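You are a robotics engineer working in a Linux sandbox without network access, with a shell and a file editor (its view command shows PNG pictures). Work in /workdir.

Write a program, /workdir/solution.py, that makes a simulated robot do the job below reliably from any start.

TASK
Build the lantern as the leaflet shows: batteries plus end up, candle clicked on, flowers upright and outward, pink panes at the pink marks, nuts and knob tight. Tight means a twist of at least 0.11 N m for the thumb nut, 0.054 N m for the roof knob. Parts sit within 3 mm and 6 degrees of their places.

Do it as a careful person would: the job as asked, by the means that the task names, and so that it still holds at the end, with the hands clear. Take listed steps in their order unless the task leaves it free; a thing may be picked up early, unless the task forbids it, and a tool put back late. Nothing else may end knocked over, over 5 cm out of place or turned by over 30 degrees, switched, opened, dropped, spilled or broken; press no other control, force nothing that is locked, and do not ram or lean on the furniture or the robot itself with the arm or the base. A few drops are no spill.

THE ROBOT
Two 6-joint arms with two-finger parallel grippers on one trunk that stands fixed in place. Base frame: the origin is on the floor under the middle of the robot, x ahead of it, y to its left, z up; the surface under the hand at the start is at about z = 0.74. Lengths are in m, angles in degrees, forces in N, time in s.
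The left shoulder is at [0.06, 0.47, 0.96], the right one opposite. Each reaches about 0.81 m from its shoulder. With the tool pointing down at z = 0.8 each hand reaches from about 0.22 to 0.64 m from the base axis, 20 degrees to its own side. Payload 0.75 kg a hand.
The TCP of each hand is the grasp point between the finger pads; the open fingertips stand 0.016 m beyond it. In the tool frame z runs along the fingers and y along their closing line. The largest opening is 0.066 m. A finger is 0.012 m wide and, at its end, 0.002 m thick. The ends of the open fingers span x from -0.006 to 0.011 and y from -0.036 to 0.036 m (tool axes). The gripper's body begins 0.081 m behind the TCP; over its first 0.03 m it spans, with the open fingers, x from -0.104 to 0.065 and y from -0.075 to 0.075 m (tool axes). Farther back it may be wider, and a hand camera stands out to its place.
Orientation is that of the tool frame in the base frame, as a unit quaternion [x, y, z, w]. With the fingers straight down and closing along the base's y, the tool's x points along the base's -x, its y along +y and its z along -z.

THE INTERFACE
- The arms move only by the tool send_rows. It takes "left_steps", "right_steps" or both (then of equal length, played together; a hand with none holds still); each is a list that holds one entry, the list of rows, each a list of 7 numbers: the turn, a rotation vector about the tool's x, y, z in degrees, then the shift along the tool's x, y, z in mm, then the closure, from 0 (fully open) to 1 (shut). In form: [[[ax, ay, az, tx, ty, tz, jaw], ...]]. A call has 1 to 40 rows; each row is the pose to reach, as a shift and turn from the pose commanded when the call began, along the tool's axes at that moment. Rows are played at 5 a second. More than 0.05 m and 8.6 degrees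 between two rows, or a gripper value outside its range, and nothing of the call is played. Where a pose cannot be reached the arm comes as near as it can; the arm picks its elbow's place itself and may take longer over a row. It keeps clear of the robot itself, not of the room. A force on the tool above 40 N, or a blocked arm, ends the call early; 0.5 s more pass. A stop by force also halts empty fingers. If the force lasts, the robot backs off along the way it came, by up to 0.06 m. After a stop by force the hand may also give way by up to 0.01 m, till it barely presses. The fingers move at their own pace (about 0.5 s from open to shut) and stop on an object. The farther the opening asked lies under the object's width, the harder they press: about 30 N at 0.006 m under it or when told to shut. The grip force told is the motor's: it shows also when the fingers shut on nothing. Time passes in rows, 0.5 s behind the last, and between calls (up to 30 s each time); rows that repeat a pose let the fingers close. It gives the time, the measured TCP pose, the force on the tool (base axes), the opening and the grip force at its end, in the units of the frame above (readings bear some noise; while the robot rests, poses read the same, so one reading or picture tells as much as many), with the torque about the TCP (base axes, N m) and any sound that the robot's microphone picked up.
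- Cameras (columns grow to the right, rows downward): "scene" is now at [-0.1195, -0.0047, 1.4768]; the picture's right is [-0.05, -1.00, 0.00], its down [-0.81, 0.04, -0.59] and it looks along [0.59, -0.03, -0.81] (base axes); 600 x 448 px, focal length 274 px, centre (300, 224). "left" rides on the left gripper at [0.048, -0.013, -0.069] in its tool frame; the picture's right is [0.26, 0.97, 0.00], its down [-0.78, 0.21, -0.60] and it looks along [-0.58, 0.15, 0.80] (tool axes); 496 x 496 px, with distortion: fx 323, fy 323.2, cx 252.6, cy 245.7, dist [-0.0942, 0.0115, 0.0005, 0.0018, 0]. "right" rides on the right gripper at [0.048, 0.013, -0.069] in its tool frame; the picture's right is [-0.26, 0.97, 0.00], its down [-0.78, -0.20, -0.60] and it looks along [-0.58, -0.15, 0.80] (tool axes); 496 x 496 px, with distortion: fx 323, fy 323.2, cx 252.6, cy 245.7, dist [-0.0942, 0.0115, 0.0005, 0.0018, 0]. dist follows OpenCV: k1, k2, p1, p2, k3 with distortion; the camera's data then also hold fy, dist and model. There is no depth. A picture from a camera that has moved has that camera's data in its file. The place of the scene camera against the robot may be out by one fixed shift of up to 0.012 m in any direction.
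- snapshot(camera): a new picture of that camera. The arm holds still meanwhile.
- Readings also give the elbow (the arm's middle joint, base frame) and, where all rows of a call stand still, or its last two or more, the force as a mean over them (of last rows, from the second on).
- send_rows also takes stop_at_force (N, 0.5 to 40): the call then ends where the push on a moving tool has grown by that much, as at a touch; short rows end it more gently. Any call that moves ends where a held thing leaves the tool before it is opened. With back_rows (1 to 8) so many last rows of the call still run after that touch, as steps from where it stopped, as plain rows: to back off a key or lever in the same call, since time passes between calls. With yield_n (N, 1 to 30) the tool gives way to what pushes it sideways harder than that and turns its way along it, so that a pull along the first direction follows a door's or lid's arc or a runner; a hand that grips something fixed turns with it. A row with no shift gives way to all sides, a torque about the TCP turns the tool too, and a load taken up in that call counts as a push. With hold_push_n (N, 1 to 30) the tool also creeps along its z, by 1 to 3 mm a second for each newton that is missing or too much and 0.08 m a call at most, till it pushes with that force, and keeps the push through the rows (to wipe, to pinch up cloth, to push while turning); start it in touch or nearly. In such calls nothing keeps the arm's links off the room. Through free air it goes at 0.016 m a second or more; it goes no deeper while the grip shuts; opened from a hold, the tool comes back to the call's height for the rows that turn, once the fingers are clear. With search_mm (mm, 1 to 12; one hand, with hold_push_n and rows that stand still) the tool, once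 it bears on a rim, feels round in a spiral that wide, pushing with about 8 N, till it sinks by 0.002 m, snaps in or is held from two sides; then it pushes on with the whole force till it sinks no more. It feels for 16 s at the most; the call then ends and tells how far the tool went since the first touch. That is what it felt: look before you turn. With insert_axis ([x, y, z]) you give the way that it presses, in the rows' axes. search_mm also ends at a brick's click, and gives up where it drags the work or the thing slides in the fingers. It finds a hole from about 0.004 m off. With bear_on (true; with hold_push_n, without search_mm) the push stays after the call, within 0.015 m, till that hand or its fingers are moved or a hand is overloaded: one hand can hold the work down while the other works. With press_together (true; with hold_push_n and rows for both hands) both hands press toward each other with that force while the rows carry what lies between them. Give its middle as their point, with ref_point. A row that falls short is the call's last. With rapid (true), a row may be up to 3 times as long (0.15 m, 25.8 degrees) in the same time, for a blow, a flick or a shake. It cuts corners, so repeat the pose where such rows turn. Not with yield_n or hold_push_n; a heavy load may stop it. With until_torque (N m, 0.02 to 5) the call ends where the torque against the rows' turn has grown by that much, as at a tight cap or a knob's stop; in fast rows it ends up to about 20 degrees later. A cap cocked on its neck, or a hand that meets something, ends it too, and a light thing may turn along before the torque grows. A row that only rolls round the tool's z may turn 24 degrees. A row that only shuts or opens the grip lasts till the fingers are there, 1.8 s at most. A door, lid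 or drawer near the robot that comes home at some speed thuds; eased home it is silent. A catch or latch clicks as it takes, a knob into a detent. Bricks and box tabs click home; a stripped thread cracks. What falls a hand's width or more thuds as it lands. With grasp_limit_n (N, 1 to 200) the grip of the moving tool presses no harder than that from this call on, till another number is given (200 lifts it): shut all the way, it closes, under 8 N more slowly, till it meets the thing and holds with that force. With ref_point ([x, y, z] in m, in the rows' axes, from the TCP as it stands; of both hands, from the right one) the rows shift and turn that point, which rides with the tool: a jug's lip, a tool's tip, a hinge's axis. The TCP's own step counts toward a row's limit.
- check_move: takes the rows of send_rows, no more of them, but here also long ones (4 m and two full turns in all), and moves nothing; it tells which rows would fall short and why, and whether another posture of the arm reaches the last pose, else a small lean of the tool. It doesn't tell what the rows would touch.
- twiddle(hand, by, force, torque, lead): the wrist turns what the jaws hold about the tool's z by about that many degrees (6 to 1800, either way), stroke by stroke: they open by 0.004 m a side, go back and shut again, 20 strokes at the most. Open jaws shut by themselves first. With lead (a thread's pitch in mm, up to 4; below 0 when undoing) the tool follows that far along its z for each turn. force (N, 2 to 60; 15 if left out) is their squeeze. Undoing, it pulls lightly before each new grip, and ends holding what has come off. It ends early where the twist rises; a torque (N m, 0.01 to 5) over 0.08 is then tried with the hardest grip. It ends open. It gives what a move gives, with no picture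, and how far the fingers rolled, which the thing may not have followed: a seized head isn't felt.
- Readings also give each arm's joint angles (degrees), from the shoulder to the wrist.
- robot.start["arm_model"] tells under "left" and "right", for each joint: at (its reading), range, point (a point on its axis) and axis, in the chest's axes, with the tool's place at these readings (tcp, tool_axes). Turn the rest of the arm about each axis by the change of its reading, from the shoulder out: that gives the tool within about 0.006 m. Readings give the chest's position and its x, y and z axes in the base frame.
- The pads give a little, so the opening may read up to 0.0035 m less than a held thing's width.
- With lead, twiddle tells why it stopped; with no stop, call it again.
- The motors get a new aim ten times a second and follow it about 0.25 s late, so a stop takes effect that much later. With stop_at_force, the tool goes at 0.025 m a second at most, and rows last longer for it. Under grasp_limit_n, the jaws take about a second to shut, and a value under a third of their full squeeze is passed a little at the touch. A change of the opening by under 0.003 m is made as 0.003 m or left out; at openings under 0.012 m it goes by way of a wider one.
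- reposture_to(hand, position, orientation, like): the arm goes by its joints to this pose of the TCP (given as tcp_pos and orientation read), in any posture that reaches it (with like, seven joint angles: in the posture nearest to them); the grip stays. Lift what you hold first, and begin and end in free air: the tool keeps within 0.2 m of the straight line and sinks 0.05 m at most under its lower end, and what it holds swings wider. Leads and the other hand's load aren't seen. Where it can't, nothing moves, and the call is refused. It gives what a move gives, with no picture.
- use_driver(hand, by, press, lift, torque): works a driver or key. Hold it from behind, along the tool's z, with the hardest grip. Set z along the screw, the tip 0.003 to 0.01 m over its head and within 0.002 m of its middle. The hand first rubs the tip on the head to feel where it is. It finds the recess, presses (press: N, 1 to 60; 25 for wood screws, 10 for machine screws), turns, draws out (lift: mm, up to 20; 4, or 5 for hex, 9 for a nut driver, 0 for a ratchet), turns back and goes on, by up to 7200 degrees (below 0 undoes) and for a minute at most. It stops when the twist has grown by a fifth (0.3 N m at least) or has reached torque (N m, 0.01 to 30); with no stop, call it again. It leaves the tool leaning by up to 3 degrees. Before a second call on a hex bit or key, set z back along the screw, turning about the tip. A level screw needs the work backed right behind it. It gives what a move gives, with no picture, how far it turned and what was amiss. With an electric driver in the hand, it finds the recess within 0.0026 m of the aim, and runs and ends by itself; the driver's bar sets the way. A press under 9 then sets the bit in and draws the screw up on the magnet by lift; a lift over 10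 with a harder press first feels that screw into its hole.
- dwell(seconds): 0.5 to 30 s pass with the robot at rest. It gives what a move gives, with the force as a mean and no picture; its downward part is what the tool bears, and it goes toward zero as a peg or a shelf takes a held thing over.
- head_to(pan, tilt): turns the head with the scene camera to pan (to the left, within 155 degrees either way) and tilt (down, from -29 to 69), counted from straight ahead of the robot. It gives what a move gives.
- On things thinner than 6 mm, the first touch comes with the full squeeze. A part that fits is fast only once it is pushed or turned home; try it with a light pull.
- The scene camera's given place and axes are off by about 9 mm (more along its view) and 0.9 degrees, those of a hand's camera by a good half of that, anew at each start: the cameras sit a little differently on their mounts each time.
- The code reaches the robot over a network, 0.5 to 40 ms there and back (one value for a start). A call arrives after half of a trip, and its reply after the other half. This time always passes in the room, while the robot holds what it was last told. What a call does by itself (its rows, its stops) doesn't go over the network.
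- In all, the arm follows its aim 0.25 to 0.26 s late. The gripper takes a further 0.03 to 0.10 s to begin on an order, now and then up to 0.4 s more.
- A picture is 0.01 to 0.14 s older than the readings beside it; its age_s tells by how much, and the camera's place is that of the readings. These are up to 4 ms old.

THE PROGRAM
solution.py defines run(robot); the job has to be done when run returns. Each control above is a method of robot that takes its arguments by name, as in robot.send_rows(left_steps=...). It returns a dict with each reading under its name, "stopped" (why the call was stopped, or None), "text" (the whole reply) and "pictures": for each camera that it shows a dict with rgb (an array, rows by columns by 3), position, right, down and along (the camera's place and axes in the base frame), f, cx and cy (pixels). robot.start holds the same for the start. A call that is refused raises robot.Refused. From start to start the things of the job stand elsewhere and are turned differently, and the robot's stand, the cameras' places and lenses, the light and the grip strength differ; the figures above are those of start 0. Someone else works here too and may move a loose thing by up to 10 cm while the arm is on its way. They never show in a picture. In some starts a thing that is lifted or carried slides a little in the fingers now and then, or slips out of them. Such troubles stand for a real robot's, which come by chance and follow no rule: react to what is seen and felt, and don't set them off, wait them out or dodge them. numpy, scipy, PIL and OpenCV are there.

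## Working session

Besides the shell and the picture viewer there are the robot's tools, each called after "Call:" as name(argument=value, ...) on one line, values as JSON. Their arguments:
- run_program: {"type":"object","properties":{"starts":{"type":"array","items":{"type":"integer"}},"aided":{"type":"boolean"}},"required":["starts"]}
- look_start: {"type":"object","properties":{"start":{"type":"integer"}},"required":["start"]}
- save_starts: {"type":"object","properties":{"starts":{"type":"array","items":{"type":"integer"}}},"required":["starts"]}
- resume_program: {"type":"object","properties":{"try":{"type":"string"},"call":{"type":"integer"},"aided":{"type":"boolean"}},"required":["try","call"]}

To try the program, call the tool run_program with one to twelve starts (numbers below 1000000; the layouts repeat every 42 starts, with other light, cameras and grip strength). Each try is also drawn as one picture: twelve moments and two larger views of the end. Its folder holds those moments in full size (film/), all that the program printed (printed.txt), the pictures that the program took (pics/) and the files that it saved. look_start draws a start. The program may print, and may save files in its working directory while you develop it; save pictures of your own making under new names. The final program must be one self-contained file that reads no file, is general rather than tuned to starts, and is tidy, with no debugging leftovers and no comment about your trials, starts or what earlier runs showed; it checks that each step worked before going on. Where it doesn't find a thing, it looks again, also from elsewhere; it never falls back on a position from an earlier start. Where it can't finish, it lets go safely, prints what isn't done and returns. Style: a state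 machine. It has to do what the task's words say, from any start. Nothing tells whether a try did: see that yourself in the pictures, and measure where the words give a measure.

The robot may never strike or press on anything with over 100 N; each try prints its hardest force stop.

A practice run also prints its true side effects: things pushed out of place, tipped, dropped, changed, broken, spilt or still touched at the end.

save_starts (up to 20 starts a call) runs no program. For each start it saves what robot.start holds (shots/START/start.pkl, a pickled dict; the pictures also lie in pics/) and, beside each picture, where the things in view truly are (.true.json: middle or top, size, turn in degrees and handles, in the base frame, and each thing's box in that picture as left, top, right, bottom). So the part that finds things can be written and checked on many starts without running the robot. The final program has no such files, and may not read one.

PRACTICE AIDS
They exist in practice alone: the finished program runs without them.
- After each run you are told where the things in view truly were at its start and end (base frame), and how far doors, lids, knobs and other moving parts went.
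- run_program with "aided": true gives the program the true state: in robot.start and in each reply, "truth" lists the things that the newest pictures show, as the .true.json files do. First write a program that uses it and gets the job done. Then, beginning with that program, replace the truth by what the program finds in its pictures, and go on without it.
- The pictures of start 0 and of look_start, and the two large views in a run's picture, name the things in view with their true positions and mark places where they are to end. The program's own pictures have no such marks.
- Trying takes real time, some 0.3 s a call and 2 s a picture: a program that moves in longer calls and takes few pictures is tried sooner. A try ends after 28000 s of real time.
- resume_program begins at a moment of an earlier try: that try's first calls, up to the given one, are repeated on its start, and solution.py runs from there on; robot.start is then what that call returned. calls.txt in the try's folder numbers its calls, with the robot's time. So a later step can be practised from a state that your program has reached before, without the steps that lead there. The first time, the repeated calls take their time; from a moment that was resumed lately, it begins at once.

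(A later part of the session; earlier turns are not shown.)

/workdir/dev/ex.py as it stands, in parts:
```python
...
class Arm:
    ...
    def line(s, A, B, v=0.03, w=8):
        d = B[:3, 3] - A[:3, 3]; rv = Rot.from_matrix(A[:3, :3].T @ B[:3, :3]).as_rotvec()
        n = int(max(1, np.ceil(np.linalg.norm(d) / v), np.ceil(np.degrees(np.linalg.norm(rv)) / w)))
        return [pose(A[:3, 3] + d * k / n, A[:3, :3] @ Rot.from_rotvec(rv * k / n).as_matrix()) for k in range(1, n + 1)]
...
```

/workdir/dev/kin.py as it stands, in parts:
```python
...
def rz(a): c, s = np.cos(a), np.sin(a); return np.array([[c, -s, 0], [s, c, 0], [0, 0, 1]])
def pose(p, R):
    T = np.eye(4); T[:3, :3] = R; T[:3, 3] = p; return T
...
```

Call:
run_program(starts=[4], aided=true)

```text
start 4: the program ran to its end; ended at 152 s after 119 calls; force stops 0; side effects: none; picture: runs/007_start4/film.png
truly, at the start (base frame, m): battery holder middle [0.405, -0.15, 0.774], turned -90.0 degrees; battery middle [0.605, -0.13, 0.765], turned 124.0 degrees; battery middle [0.415, -0.339, 0.776], turned -174.0 degrees; corner post middle [0.545, 0.15, 0.811], turned -90.0 degrees; corner post middle [0.545, 0.21, 0.811], turned -90.0 degrees; corner post middle [0.545, 0.27, 0.811], turned -90.0 degrees; corner post middle [0.545, 0.33, 0.811], turned -90.0 degrees; pink flower pane middle [0.553, -0.18, 0.807], turned -90.0 degrees; blue flower pane middle [0.553, -0.31, 0.807], turned -90.0 degrees; pink flower pane middle [0.483, -0.18, 0.807], turned -90.0 degrees; blue flower pane middle [0.483, -0.31, 0.807], turned -90.0 degrees; top frame middle [0.39, 0.3, 0.768], turned -90.0 degrees; lantern roof middle [0.312, 0.159, 0.778], turned -95.0 degrees; candle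 middle [0.405, -0.245, 0.793], turned 90.0 degrees; thumb nut middle [0.326, -0.091, 0.757], turned -140.0 degrees; thumb nut middle [0.261, -0.213, 0.746], turned 106.0 degrees
truly, at the end (base frame, m): battery holder middle [0.405, -0.15, 0.774], turned -90.0 degrees; battery middle [0.605, -0.13, 0.765], turned 124.0 degrees; battery middle [0.415, -0.339, 0.776], turned -174.0 degrees; corner post middle [0.545, 0.15, 0.811], turned -90.0 degrees; corner post middle [0.545, 0.21, 0.811], turned -90.0 degrees; corner post middle [0.545, 0.27, 0.811], turned -90.0 degrees; corner post middle [0.545, 0.33, 0.811], turned -90.0 degrees; pink flower pane middle [0.553, -0.18, 0.807], turned -90.0 degrees; blue flower pane middle [0.553, -0.31, 0.807], turned -90.0 degrees; pink flower pane middle [0.483, -0.18, 0.807], turned -90.0 degrees; blue flower pane middle [0.483, -0.31, 0.807], turned -90.0 degrees; top frame middle [0.39, 0.3, 0.768], turned -90.0 degrees; lantern roof middle [0.312, 0.159, 0.778], turned -95.0 degrees; candle middle [0.405, -0.245, 0.793], turned 90.0 degrees; thumb nut middle [0.326, -0.091, 0.757], turned -140.0 degrees; thumb nut middle [0.261, -0.213, 0.746], turned 106.0 degrees
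6 leaf 0.19 -15 35 [-21.  49.  36. -21.  52. -36.]
9 leaf 0.19 -15 35 [-29.  52.  38. -22.  34. -66.]
13 leaf 0.19 -15 35 [-27.  48.  46.  -2.  53. -15.]
no view leaf -15 35 0.19
no view leaf -15 35 0.19
no view leaf -15 35 0.19
17 base 0.26 -60 60 [-42.  32.  67. -16.  72.   2.]
21 base 0.26 0 50 [-66.  41.  55.  21.  81. -42.]
24 base 0.27 -45 89 [ -43.   43.   44.  -17.   81. -109.]
27 base 0.28 -90 45 [-29.  35.  69. -32.  76.  49.]
31 base 0.3 -30 35 [-67.  10. 112.  39.  36. -46.]
35 post 0.15 0 89 [-19.  44.  48. -20.  90. -68.]
39 post 0.15 0 60 [-29.  30.  71.   2.  69. -26.]
43 post 0.2 -40 40 [-26.   7. 106.  -4.  37.  42.]
47 post 0.2 30 45 [-50.  47.  45.  40. 101.   0.]
51 frame 0.24 0 89 [-25.  23.  86.  -2.  90.   6.]
55 frame 0.26 0 50 [-47. -14. 136.  21.  48. -42.]
59 frame 0.27 -70 45 [  5.  -7. 130. -30.  56.  99.]
63 roof 0.22 0 89 [-49.  29.  78.  -3.  92.   2.]
no view roof 0 50 0.24
67 roof 0.3 -50 35 [-51. -39. 158.   1.  27.  10.]
73 leaf 0.19 15 35 [28. 55. 30. 20. 43. 58.]
75 leaf 0.19 15 35 [22. 51. 32. 20. 53. 37.]
77 leaf 0.19 15 35 [32. 57. 30.  6. 54. 33.]
80 leaf 0.19 15 35 [28. 49. 42.  1. 54. 14.]
no view leaf 15 35 0.19
no view leaf 15 35 0.19
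84 base 0.26 60 60 [41. 32. 68. 19. 71. -0.]
88 base 0.26 0 50 [ 66.  42.  54. -21.  81.  39.]
91 base 0.27 45 89 [ 43.  44.  41.  17.  82. 105.]
94 base 0.28 90 45 [ 28.  36.  67.  36.  79. -43.]
98 base 0.3 30 35 [ 68.  10. 111. -39.  38.  42.]
no view holder 0 89 0.2
no view candle 0 89 0.2
101 pane 0.2 0 89 [ 24.  53.  30.   8. 115.   7.]
no view holder 0 50 0.22
no view candle 0 50 0.22
104 pane 0.22 0 50 [ 42.  12. 102. -24.  58.  15.]
108 holder 0.24 70 45 [ 23.   2. 121.  29.  47. -73.]
112 candle 0.24 70 45 [ -1.  -5. 129.  31.  56. -96.]
116 pane 0.24 70 45 [  8.   9. 104.  26.  57. -90.]
```

```bash
cd /workdir; cat > dev/show.py <<'EOF'
import pickle, cv2, numpy as np, sys
def sheet(ims, path='/workdir/v/a.png', cols=3, s=1.0, labels=None):
    ims = [cv2.resize(np.ascontiguousarray(i), None, fx=s, fy=s, interpolation=cv2.INTER_CUBIC) for i in ims]
    H = max(i.shape[0] for i in ims); W = max(i.shape[1] for i in ims)
    out = np.zeros((H * ((len(ims) + cols - 1) // cols), W * min(cols, len(ims)), 3), np.uint8)
    for k, i in enumerate(ims):
        if labels is not None: cv2.putText(i, str(labels[k]), (4, 18), 0, 0.6, (0, 255, 0), 2)
        out[k // cols * H:k // cols * H + i.shape[0], k % cols * W:k % cols * W + i.shape[1]] = i
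    cv2.imwrite(path, out[..., ::-1])
def gam(i, g=0.7): return (255 * (i / 255.) ** g).astype(np.uint8)
EOF
cd dev; python3 -c "
from show import *
L=pickle.load(open('../runs/007_start4/log.pkl','rb'))
def pic(n): return L[n-1][3]['pic']['rgb']
sheet([pic(n)[::-1,::-1] for n in (6,13,73,80)],cols=2,s=1.7)
"
```

```text
(no output)
```

View /workdir/v/a.png

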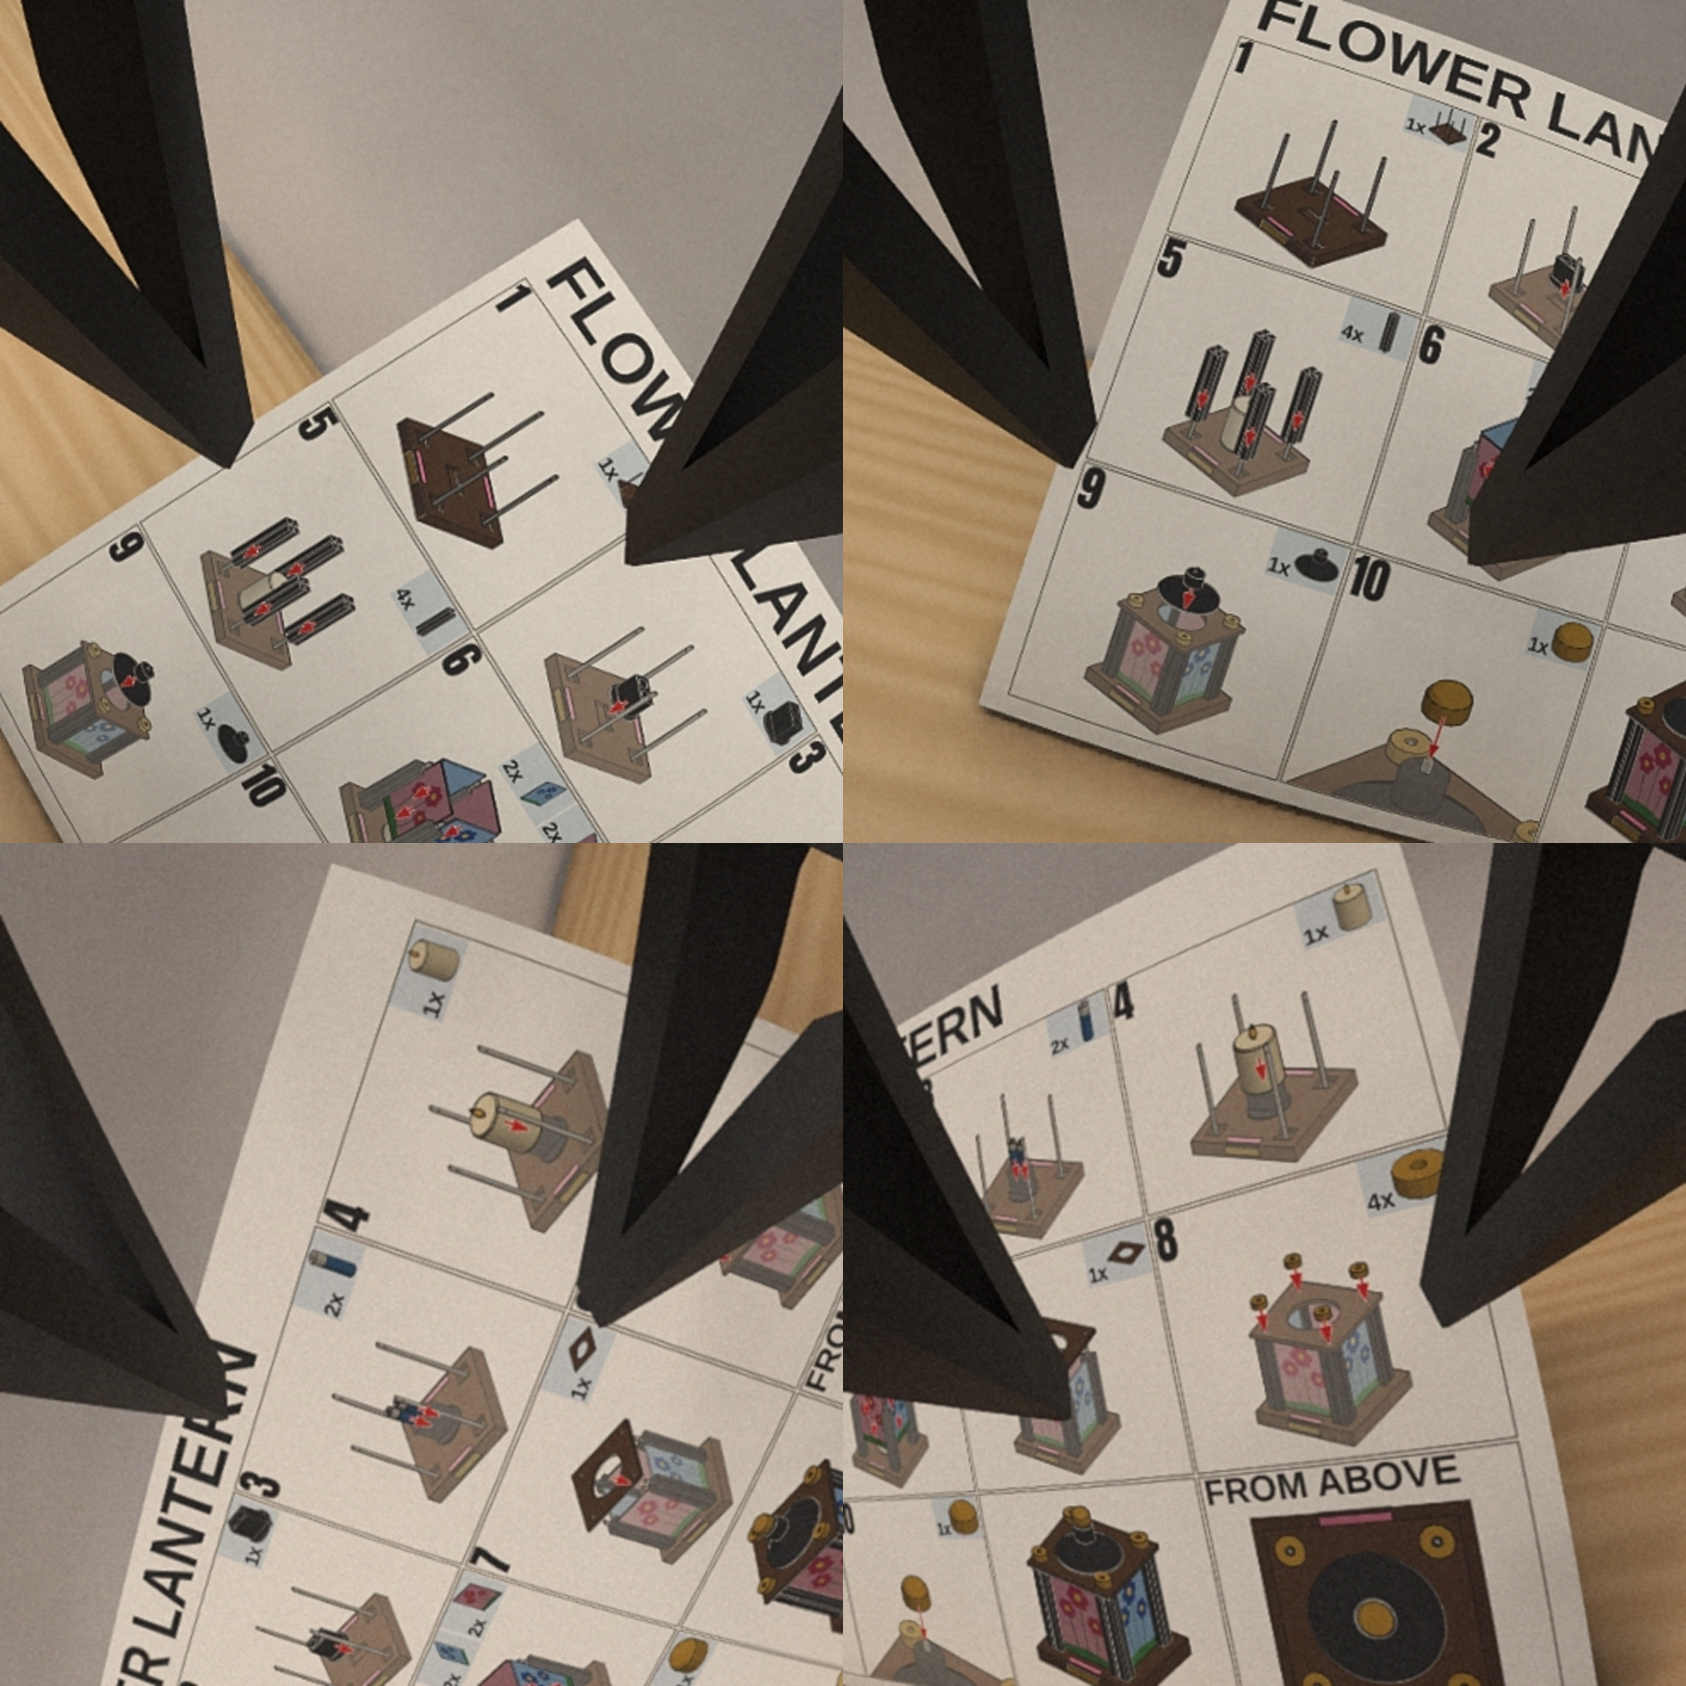

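```bash
cd /workdir/dev; python3 -c "
from show import *
L=pickle.load(open('../runs/007_start4/log.pkl','rb'))
def pic(n): return L[n-1][3]['pic']['rgb']
ns=(17,21,24,27,31,91)
sheet([gam(pic(n)[::-1,::-1]) for n in ns],cols=3,s=1.3,labels=ns)
ns=(35,39,43,51,59,63)
sheet([gam(pic(n)[::-1,::-1],0.55) for n in ns],'/workdir/v/b.png',cols=3,s=1.3,labels=ns)
ns=(67,101,104,108,112,116)
sheet([gam(pic(n)[::-1,::-1],0.6) for n in ns],'/workdir/v/c.png',cols=3,s=1.3,labels=ns)
"
```

```text
(no output)
```

View /workdir/v/a.png

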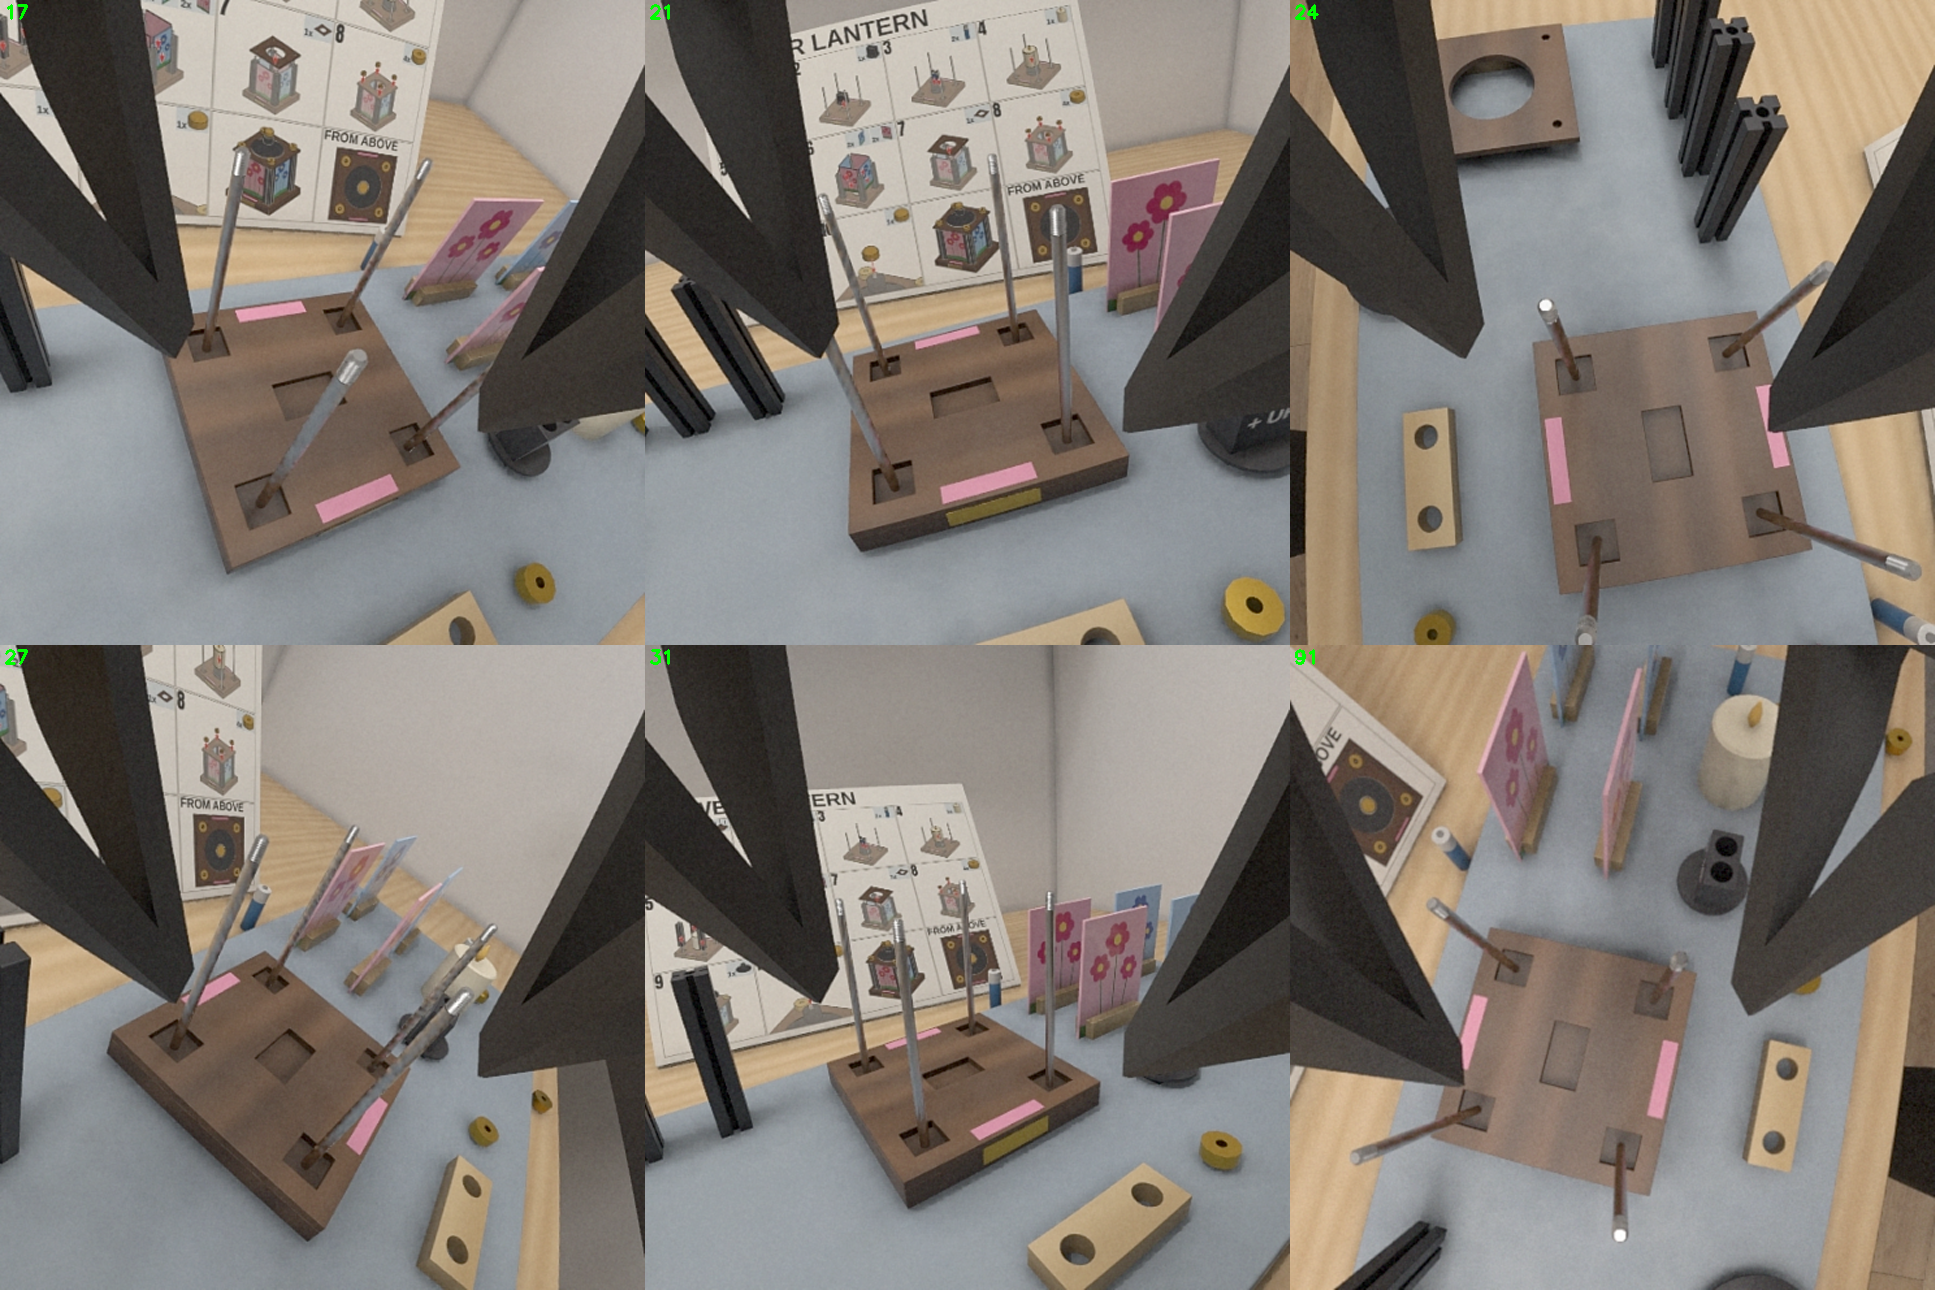

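View /workdir/v/b.png

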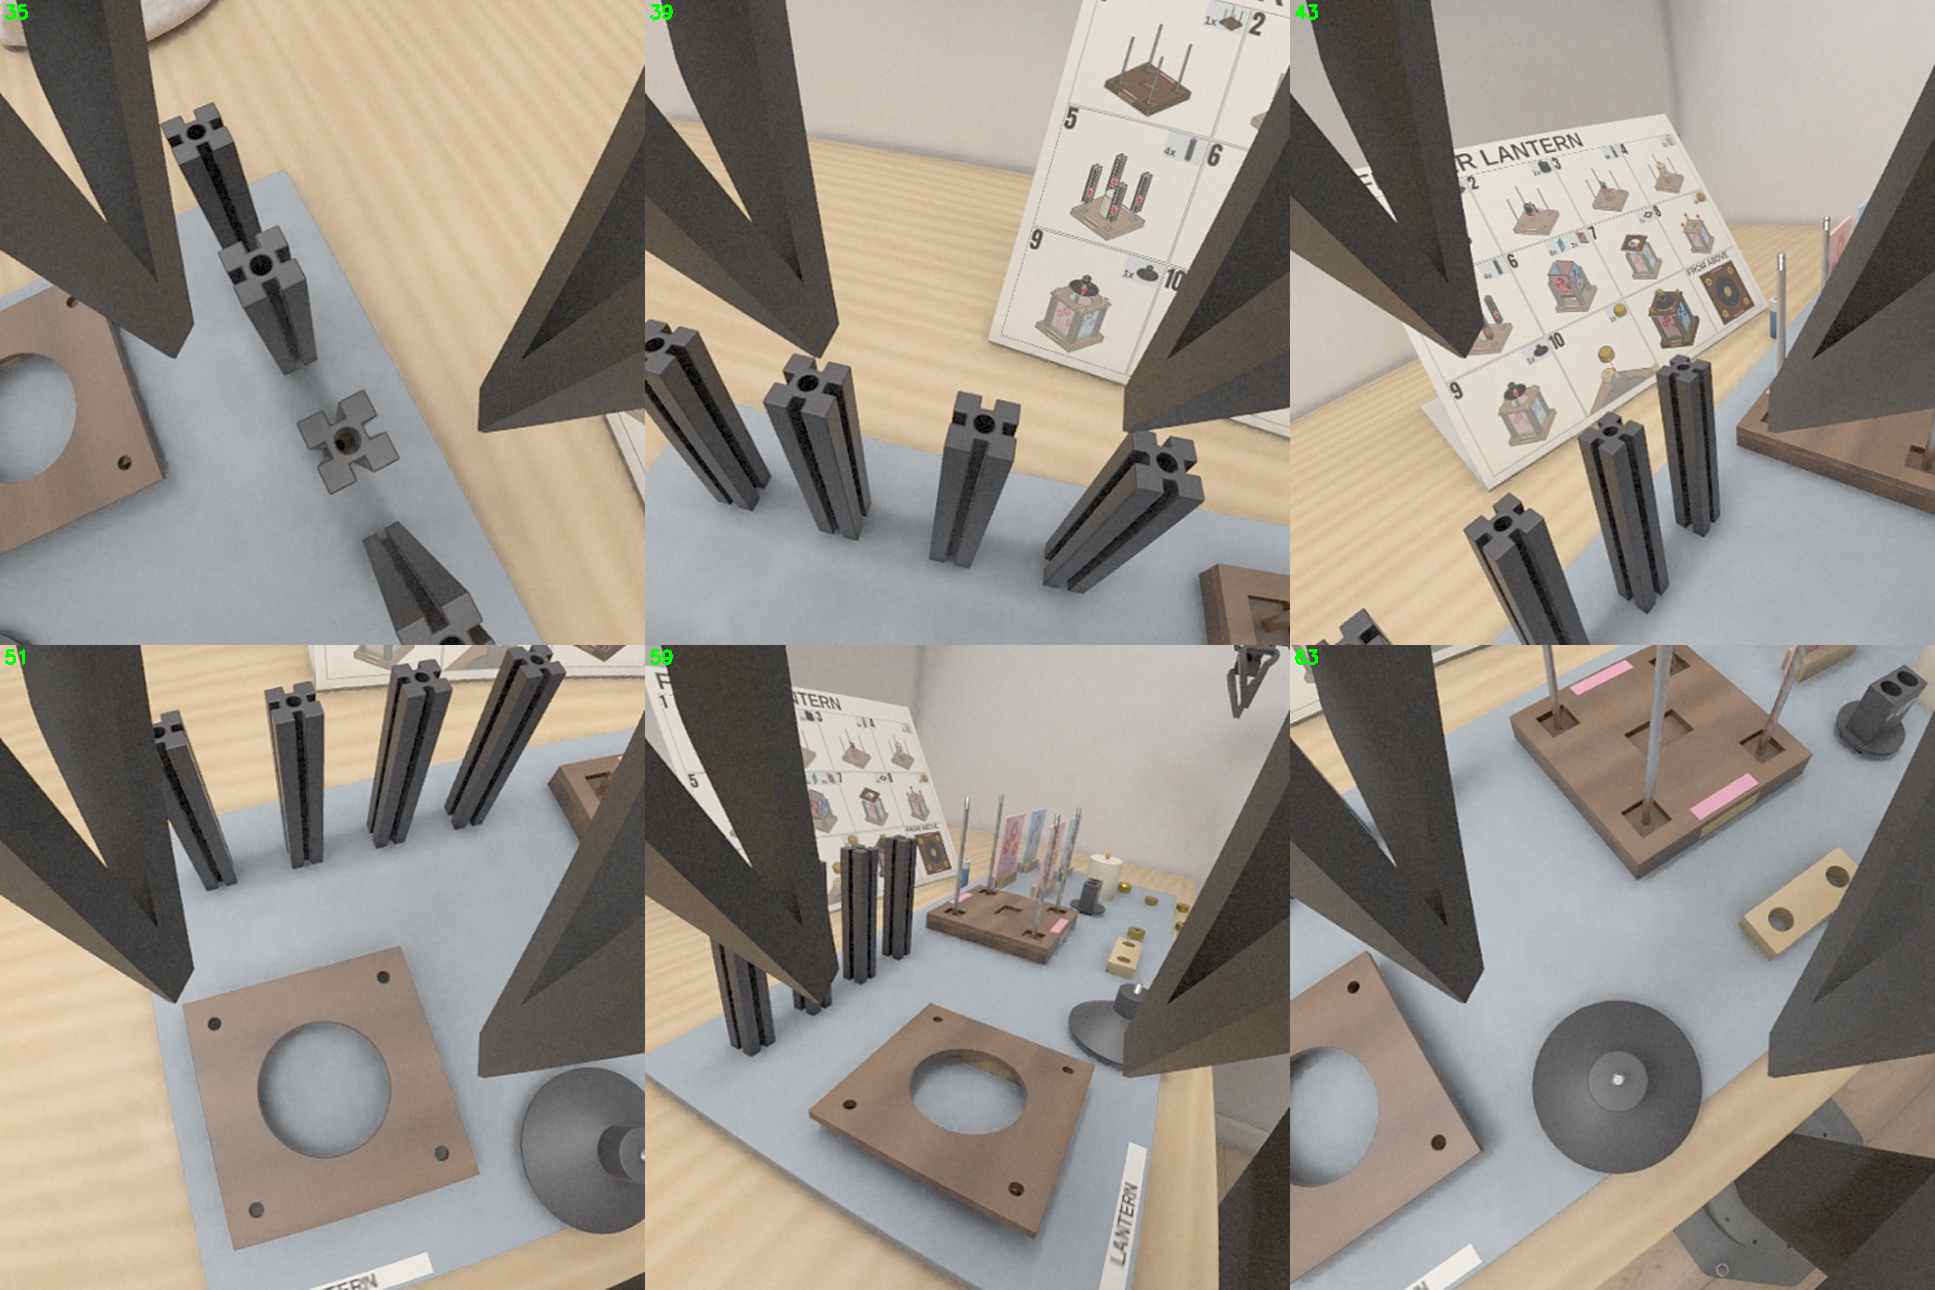

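View /workdir/v/c.png

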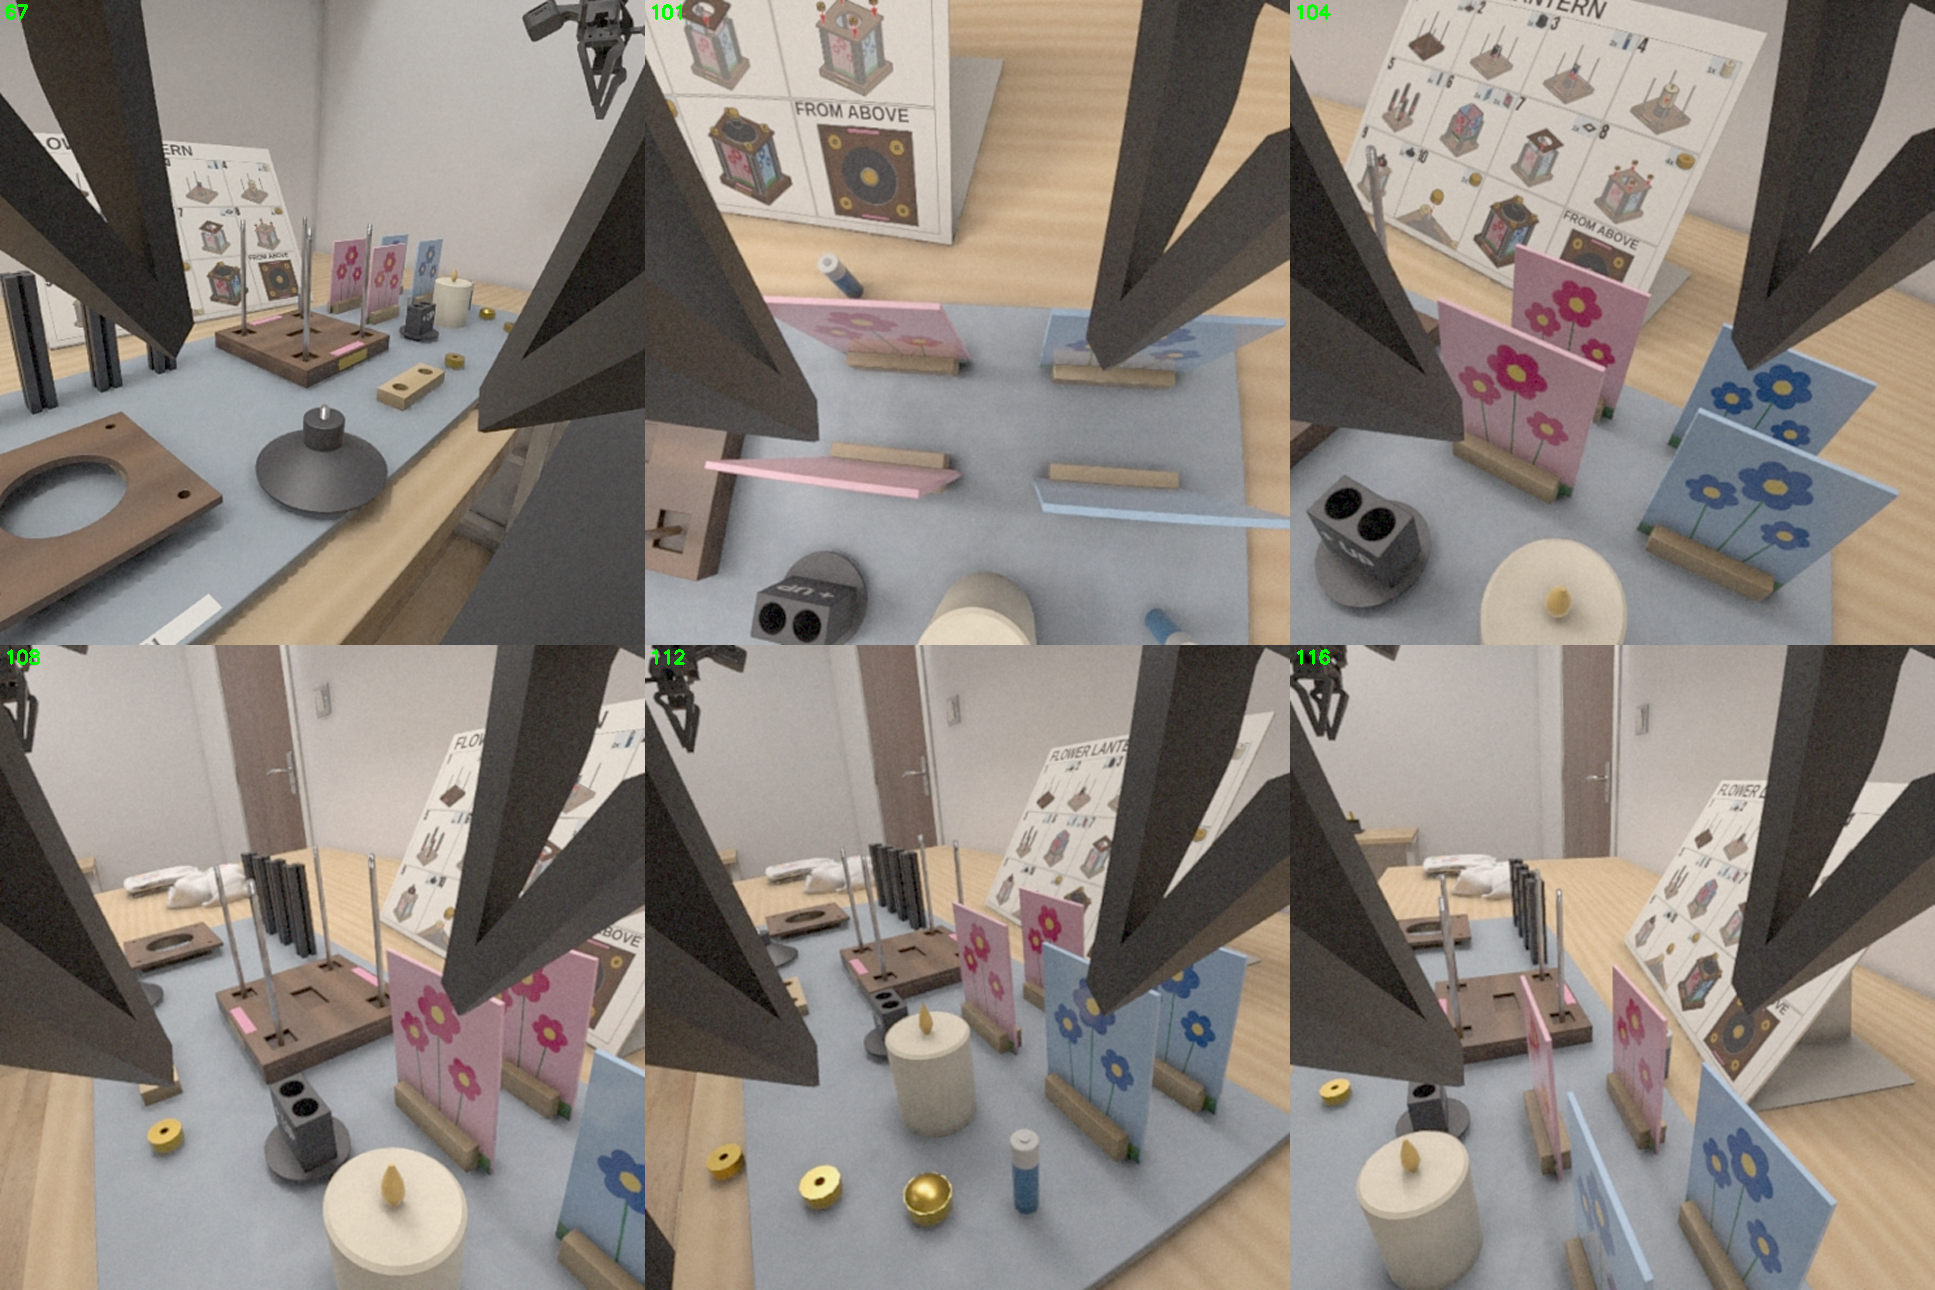

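```bash
cd /workdir/dev; cat > cam.py <<'EOF'
from kin import *
import cv2
def picT(p): 
    R = np.array([p['right'], p['down'], p['along']]).T
    u, _, vt = np.linalg.svd(R)
    return pose(p['position'], u @ vt)
def proj(p, T, P):
    Q = (np.asarray(P, float) - T[:3, 3]) @ T[:3, :3]
    x, y = Q[..., 0] / Q[..., 2], Q[..., 1] / Q[..., 2]
    if 'dist' in p:
        k1, k2, p1, p2, k3 = p['dist']; r2 = np.minimum(x * x + y * y, 2.5); g = 1 + r2 * (k1 + r2 * (k2 + r2 * k3))
        x, y = x * g + 2 * p1 * x * y + p2 * (r2 + 2 * x * x), y * g + p1 * (r2 + 2 * y * y) + 2 * p2 * x * y
    return np.stack([p['f'] * x + p['cx'], p.get('fy', p['f']) * y + p['cy']], -1)
def rays(p, uv):
    K = np.array([[p['f'], 0, p['cx']], [0, p.get('fy', p['f']), p['cy']], [0, 0, 1]])
    n = cv2.undistortPointsIter(np.asarray(uv, float).reshape(-1, 1, 2), K, np.array(p.get('dist', np.zeros(5))), None, None, (3, 30, 1e-10))[:, 0]
    return np.c_[n, np.ones(len(n))]
EOF
python3 -c "
from show import *
from cam import *
L=pickle.load(open('../runs/007_start4/log.pkl','rb'))
ims=[];ns=(21,24,39,51,63,88,104,112)
for n in ns:
    r=L[n-1][3];p=r['pic'];im=gam(p['rgb']).copy();T=picT(p)
    for t in r['truth']:
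        if t['name'] in('corner post','top frame','pink flower pane','blue flower pane'):
            s=np.array(t['size'])/2;R=rz(np.radians(t['yaw']))
            P=np.array([[a,b,c] for c in(-1,1) for a,b in((-1,-1),(1,-1),(1,1),(-1,1))])*s@R.T+t['centre']
            if (((P-T[:3,3])@T[:3,2])<0.03).any(): continue
            u=proj(p,T,P)
            for i in range(4):
                for a,b in((i,(i+1)%4),(4+i,4+(i+1)%4),(i,i+4)): cv2.line(im,tuple(np.int32(u[a]*16)),tuple(np.int32(u[b]*16)),(255,0,0),1,16,4)
    ims.append(im)
sheet(ims,cols=4,s=0.9,labels=ns)
print([(t['name']) for t in L[111][3]['truth']])
for n,l in enumerate(L):
    if l[0]=='snap':
        for t in l[3]['truth']:
            if t['name'] not in('corner post','top frame','pink flower pane','blue flower pane','battery','candle','thumb nut','battery holder','lantern roof'): print(n,t)
"
```

```text
['battery holder', 'battery', 'battery', 'corner post', 'corner post', 'corner post', 'corner post', 'pink flower pane', 'blue flower pane', 'pink flower pane', 'blue flower pane', 'top frame', 'lantern roof', 'candle', 'thumb nut', 'thumb nut']
```

View /workdir/v/a.png

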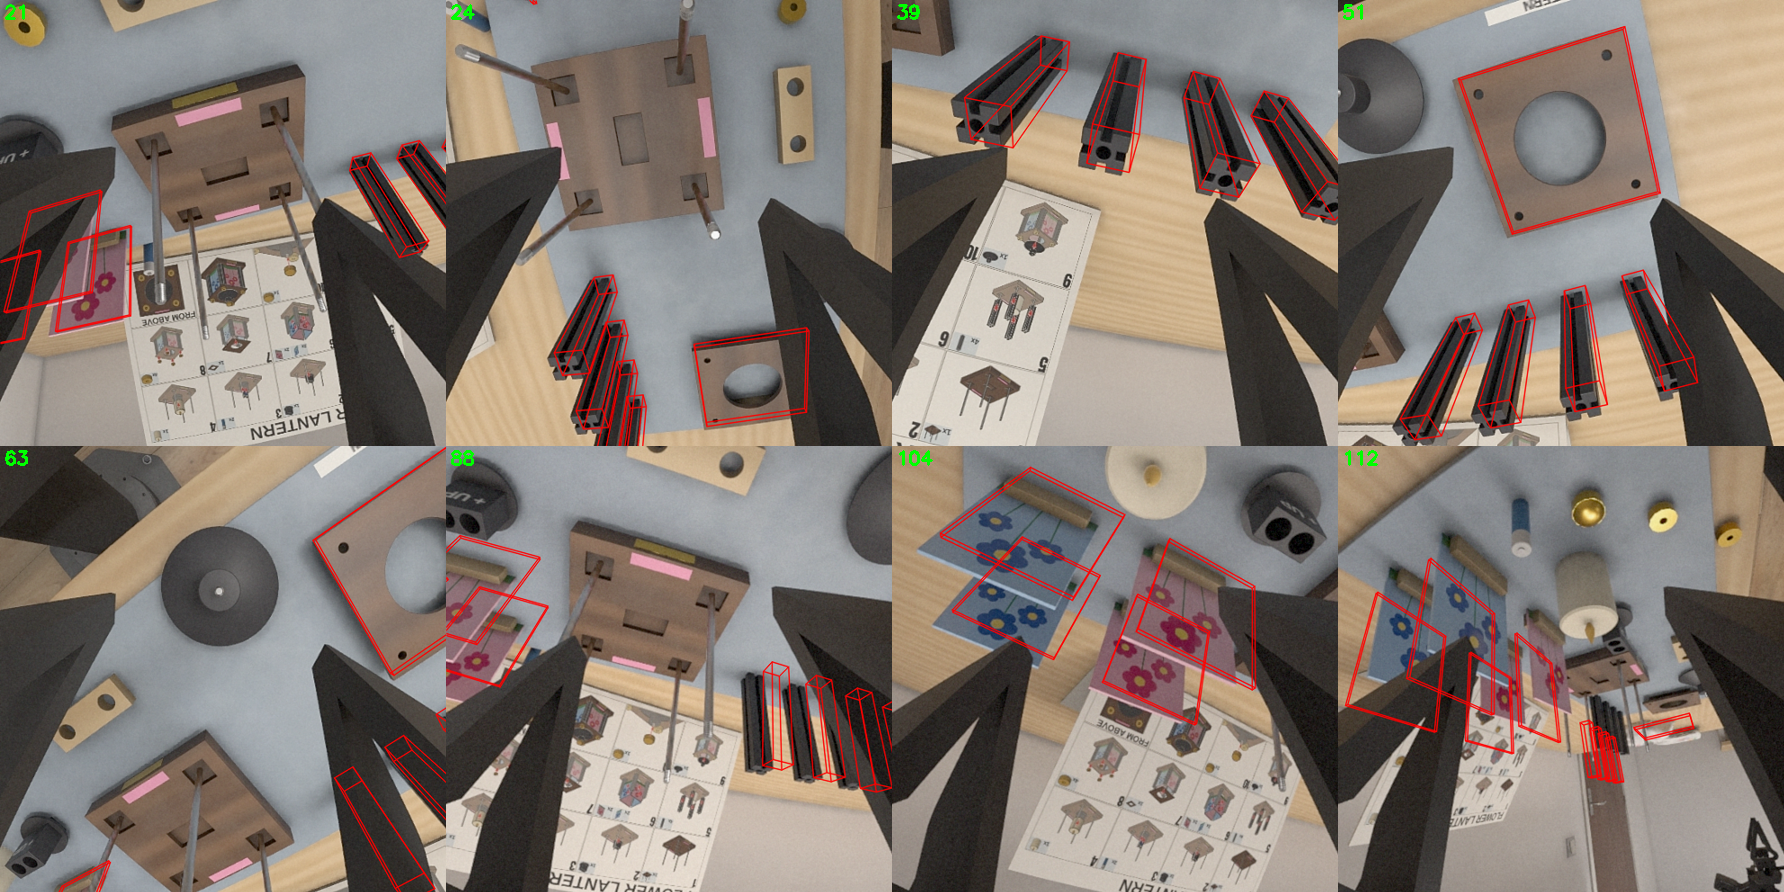

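```bash
cd /workdir/dev; python3 -c "
from show import *
from cam import *
L=pickle.load(open('../runs/007_start4/log.pkl','rb'))
def bp(n,uv,z,off=(0,0),s=1.3):
    p=L[n-1][3]['pic'];T=picT(p)
    uv=495-(np.array(uv,float)-off)/s
    d=rays(p,uv)@T[:3,:3].T
    return T[:3,3]+d*((z-T[2,3])/d[:,2])[:,None]
o=(1290,0)
print('base',bp(24,[(1534,343),(1757,312),(1810,549),(1561,593)],0.771,o))
print('pocket',bp(24,[(1557,359),(1591,355),(1596,390),(1560,394),(1574,523),(1615,519),(1618,561),(1577,566),(1742,497),(1781,491)],0.771,o))
print('centre',bp(24,[(1642,410),(1681,405),(1693,474),(1652,481)],0.771,o))
print('pink',bp(24,[(1545,420),(1561,418),(1571,502),(1553,504)],0.771,o))
print('rack',bp(24,[(1403,412),(1449,408),(1455,545),(1407,550),(1426,436),(1430,518)],0.763,o))
o=(0,645)
print('frame holes',bp(51,[(214,1023),(383,977),(441,1153),(256,1210),(258,1090),(391,1088),(184,1005),(401,947),(478,1173),(233,1248)],0.771,o))
print('mat',bp(35,[(285,170)],0.751),bp(59,[(1160,1085),(1135,1280),(930,1290),(650,1080)],0.751,(645,645)))
print('mat',bp(101,[(1235,310),(1000,305),(1248,560)],0.751,(645,0)))
def tri(obs):
    A=np.zeros((3,3));b=np.zeros(3)
    for n,uv,off in obs:
        p=L[n-1][3]['pic'];T=picT(p);d=(rays(p,495-(np.array([uv],float)-off)/1.3)@T[:3,:3].T)[0];d/=np.linalg.norm(d);M=np.eye(3)-np.outer(d,d);A+=M;b+=M@T[:3,3]
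    return np.linalg.solve(A,b)
print('rod',tri([(17,(357,356),(0,0)),(24,(1546,305),(1290,0)),(31,(897,921),(645,645))]))
print('rod',tri([(17,(241,150),(0,0)),(21,(824,197),(645,0)),(31,(840,900),(645,645))]))
"
```

```text
base [[ 0.4084  0.0759  0.771 ]
 [ 0.5619  0.0747  0.771 ]
 [ 0.5595 -0.0779  0.771 ]
 [ 0.4075 -0.0771  0.771 ]]
pocket [[ 0.4223  0.0628  0.771 ]
 [ 0.4449  0.0622  0.771 ]
 [ 0.4449  0.0388  0.771 ]
 [ 0.4215  0.0397  0.771 ]
 [ 0.4203 -0.039   0.771 ]
 [ 0.4451 -0.0404  0.771 ]
 [ 0.4433 -0.0642  0.771 ]
 [ 0.4188 -0.0635  0.771 ]
 [ 0.5241 -0.0404  0.771 ]
 [ 0.5492 -0.0413  0.771 ]]
centre [[ 0.4721  0.0217  0.771 ]
 [ 0.4974  0.021   0.771 ]
 [ 0.4967 -0.0219  0.771 ]
 [ 0.4709 -0.022   0.771 ]]
pink [[ 0.4101  0.0247  0.771 ]
 [ 0.4203  0.0244  0.771 ]
 [ 0.4201 -0.0268  0.771 ]
 [ 0.4091 -0.0264  0.771 ]]
rack [[ 0.3145  0.0436  0.763 ]
 [ 0.3461  0.0421  0.763 ]
 [ 0.3443 -0.0436  0.763 ]
 [ 0.3134 -0.0432  0.763 ]
 [ 0.3296  0.0258  0.763 ]
 [ 0.3295 -0.0256  0.763 ]]
frame holes [[0.4429 0.3473 0.771 ]
 [0.442  0.2448 0.771 ]
 [0.3397 0.2454 0.771 ]
 [0.3399 0.3479 0.771 ]
 [0.3995 0.3317 0.771 ]
 [0.3801 0.2606 0.771 ]
 [0.4582 0.3623 0.771 ]
 [0.4569 0.2282 0.771 ]
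 [0.3239 0.2296 0.771 ]
 [0.3249 0.3641 0.771 ]]
mat [[0.599  0.3905 0.751 ]] [[0.2699 0.1984 0.751 ]
 [0.27   0.3522 0.751 ]
 [0.3543 0.4012 0.751 ]
 [0.572  0.3909 0.751 ]]
mat [[ 0.6029 -0.4306  0.751 ]
 [ 0.5962 -0.2662  0.751 ]
 [ 0.4436 -0.4224  0.751 ]]
rod [0.4313 0.0477 0.9082]
rod [0.534  0.0455 0.9068]
```

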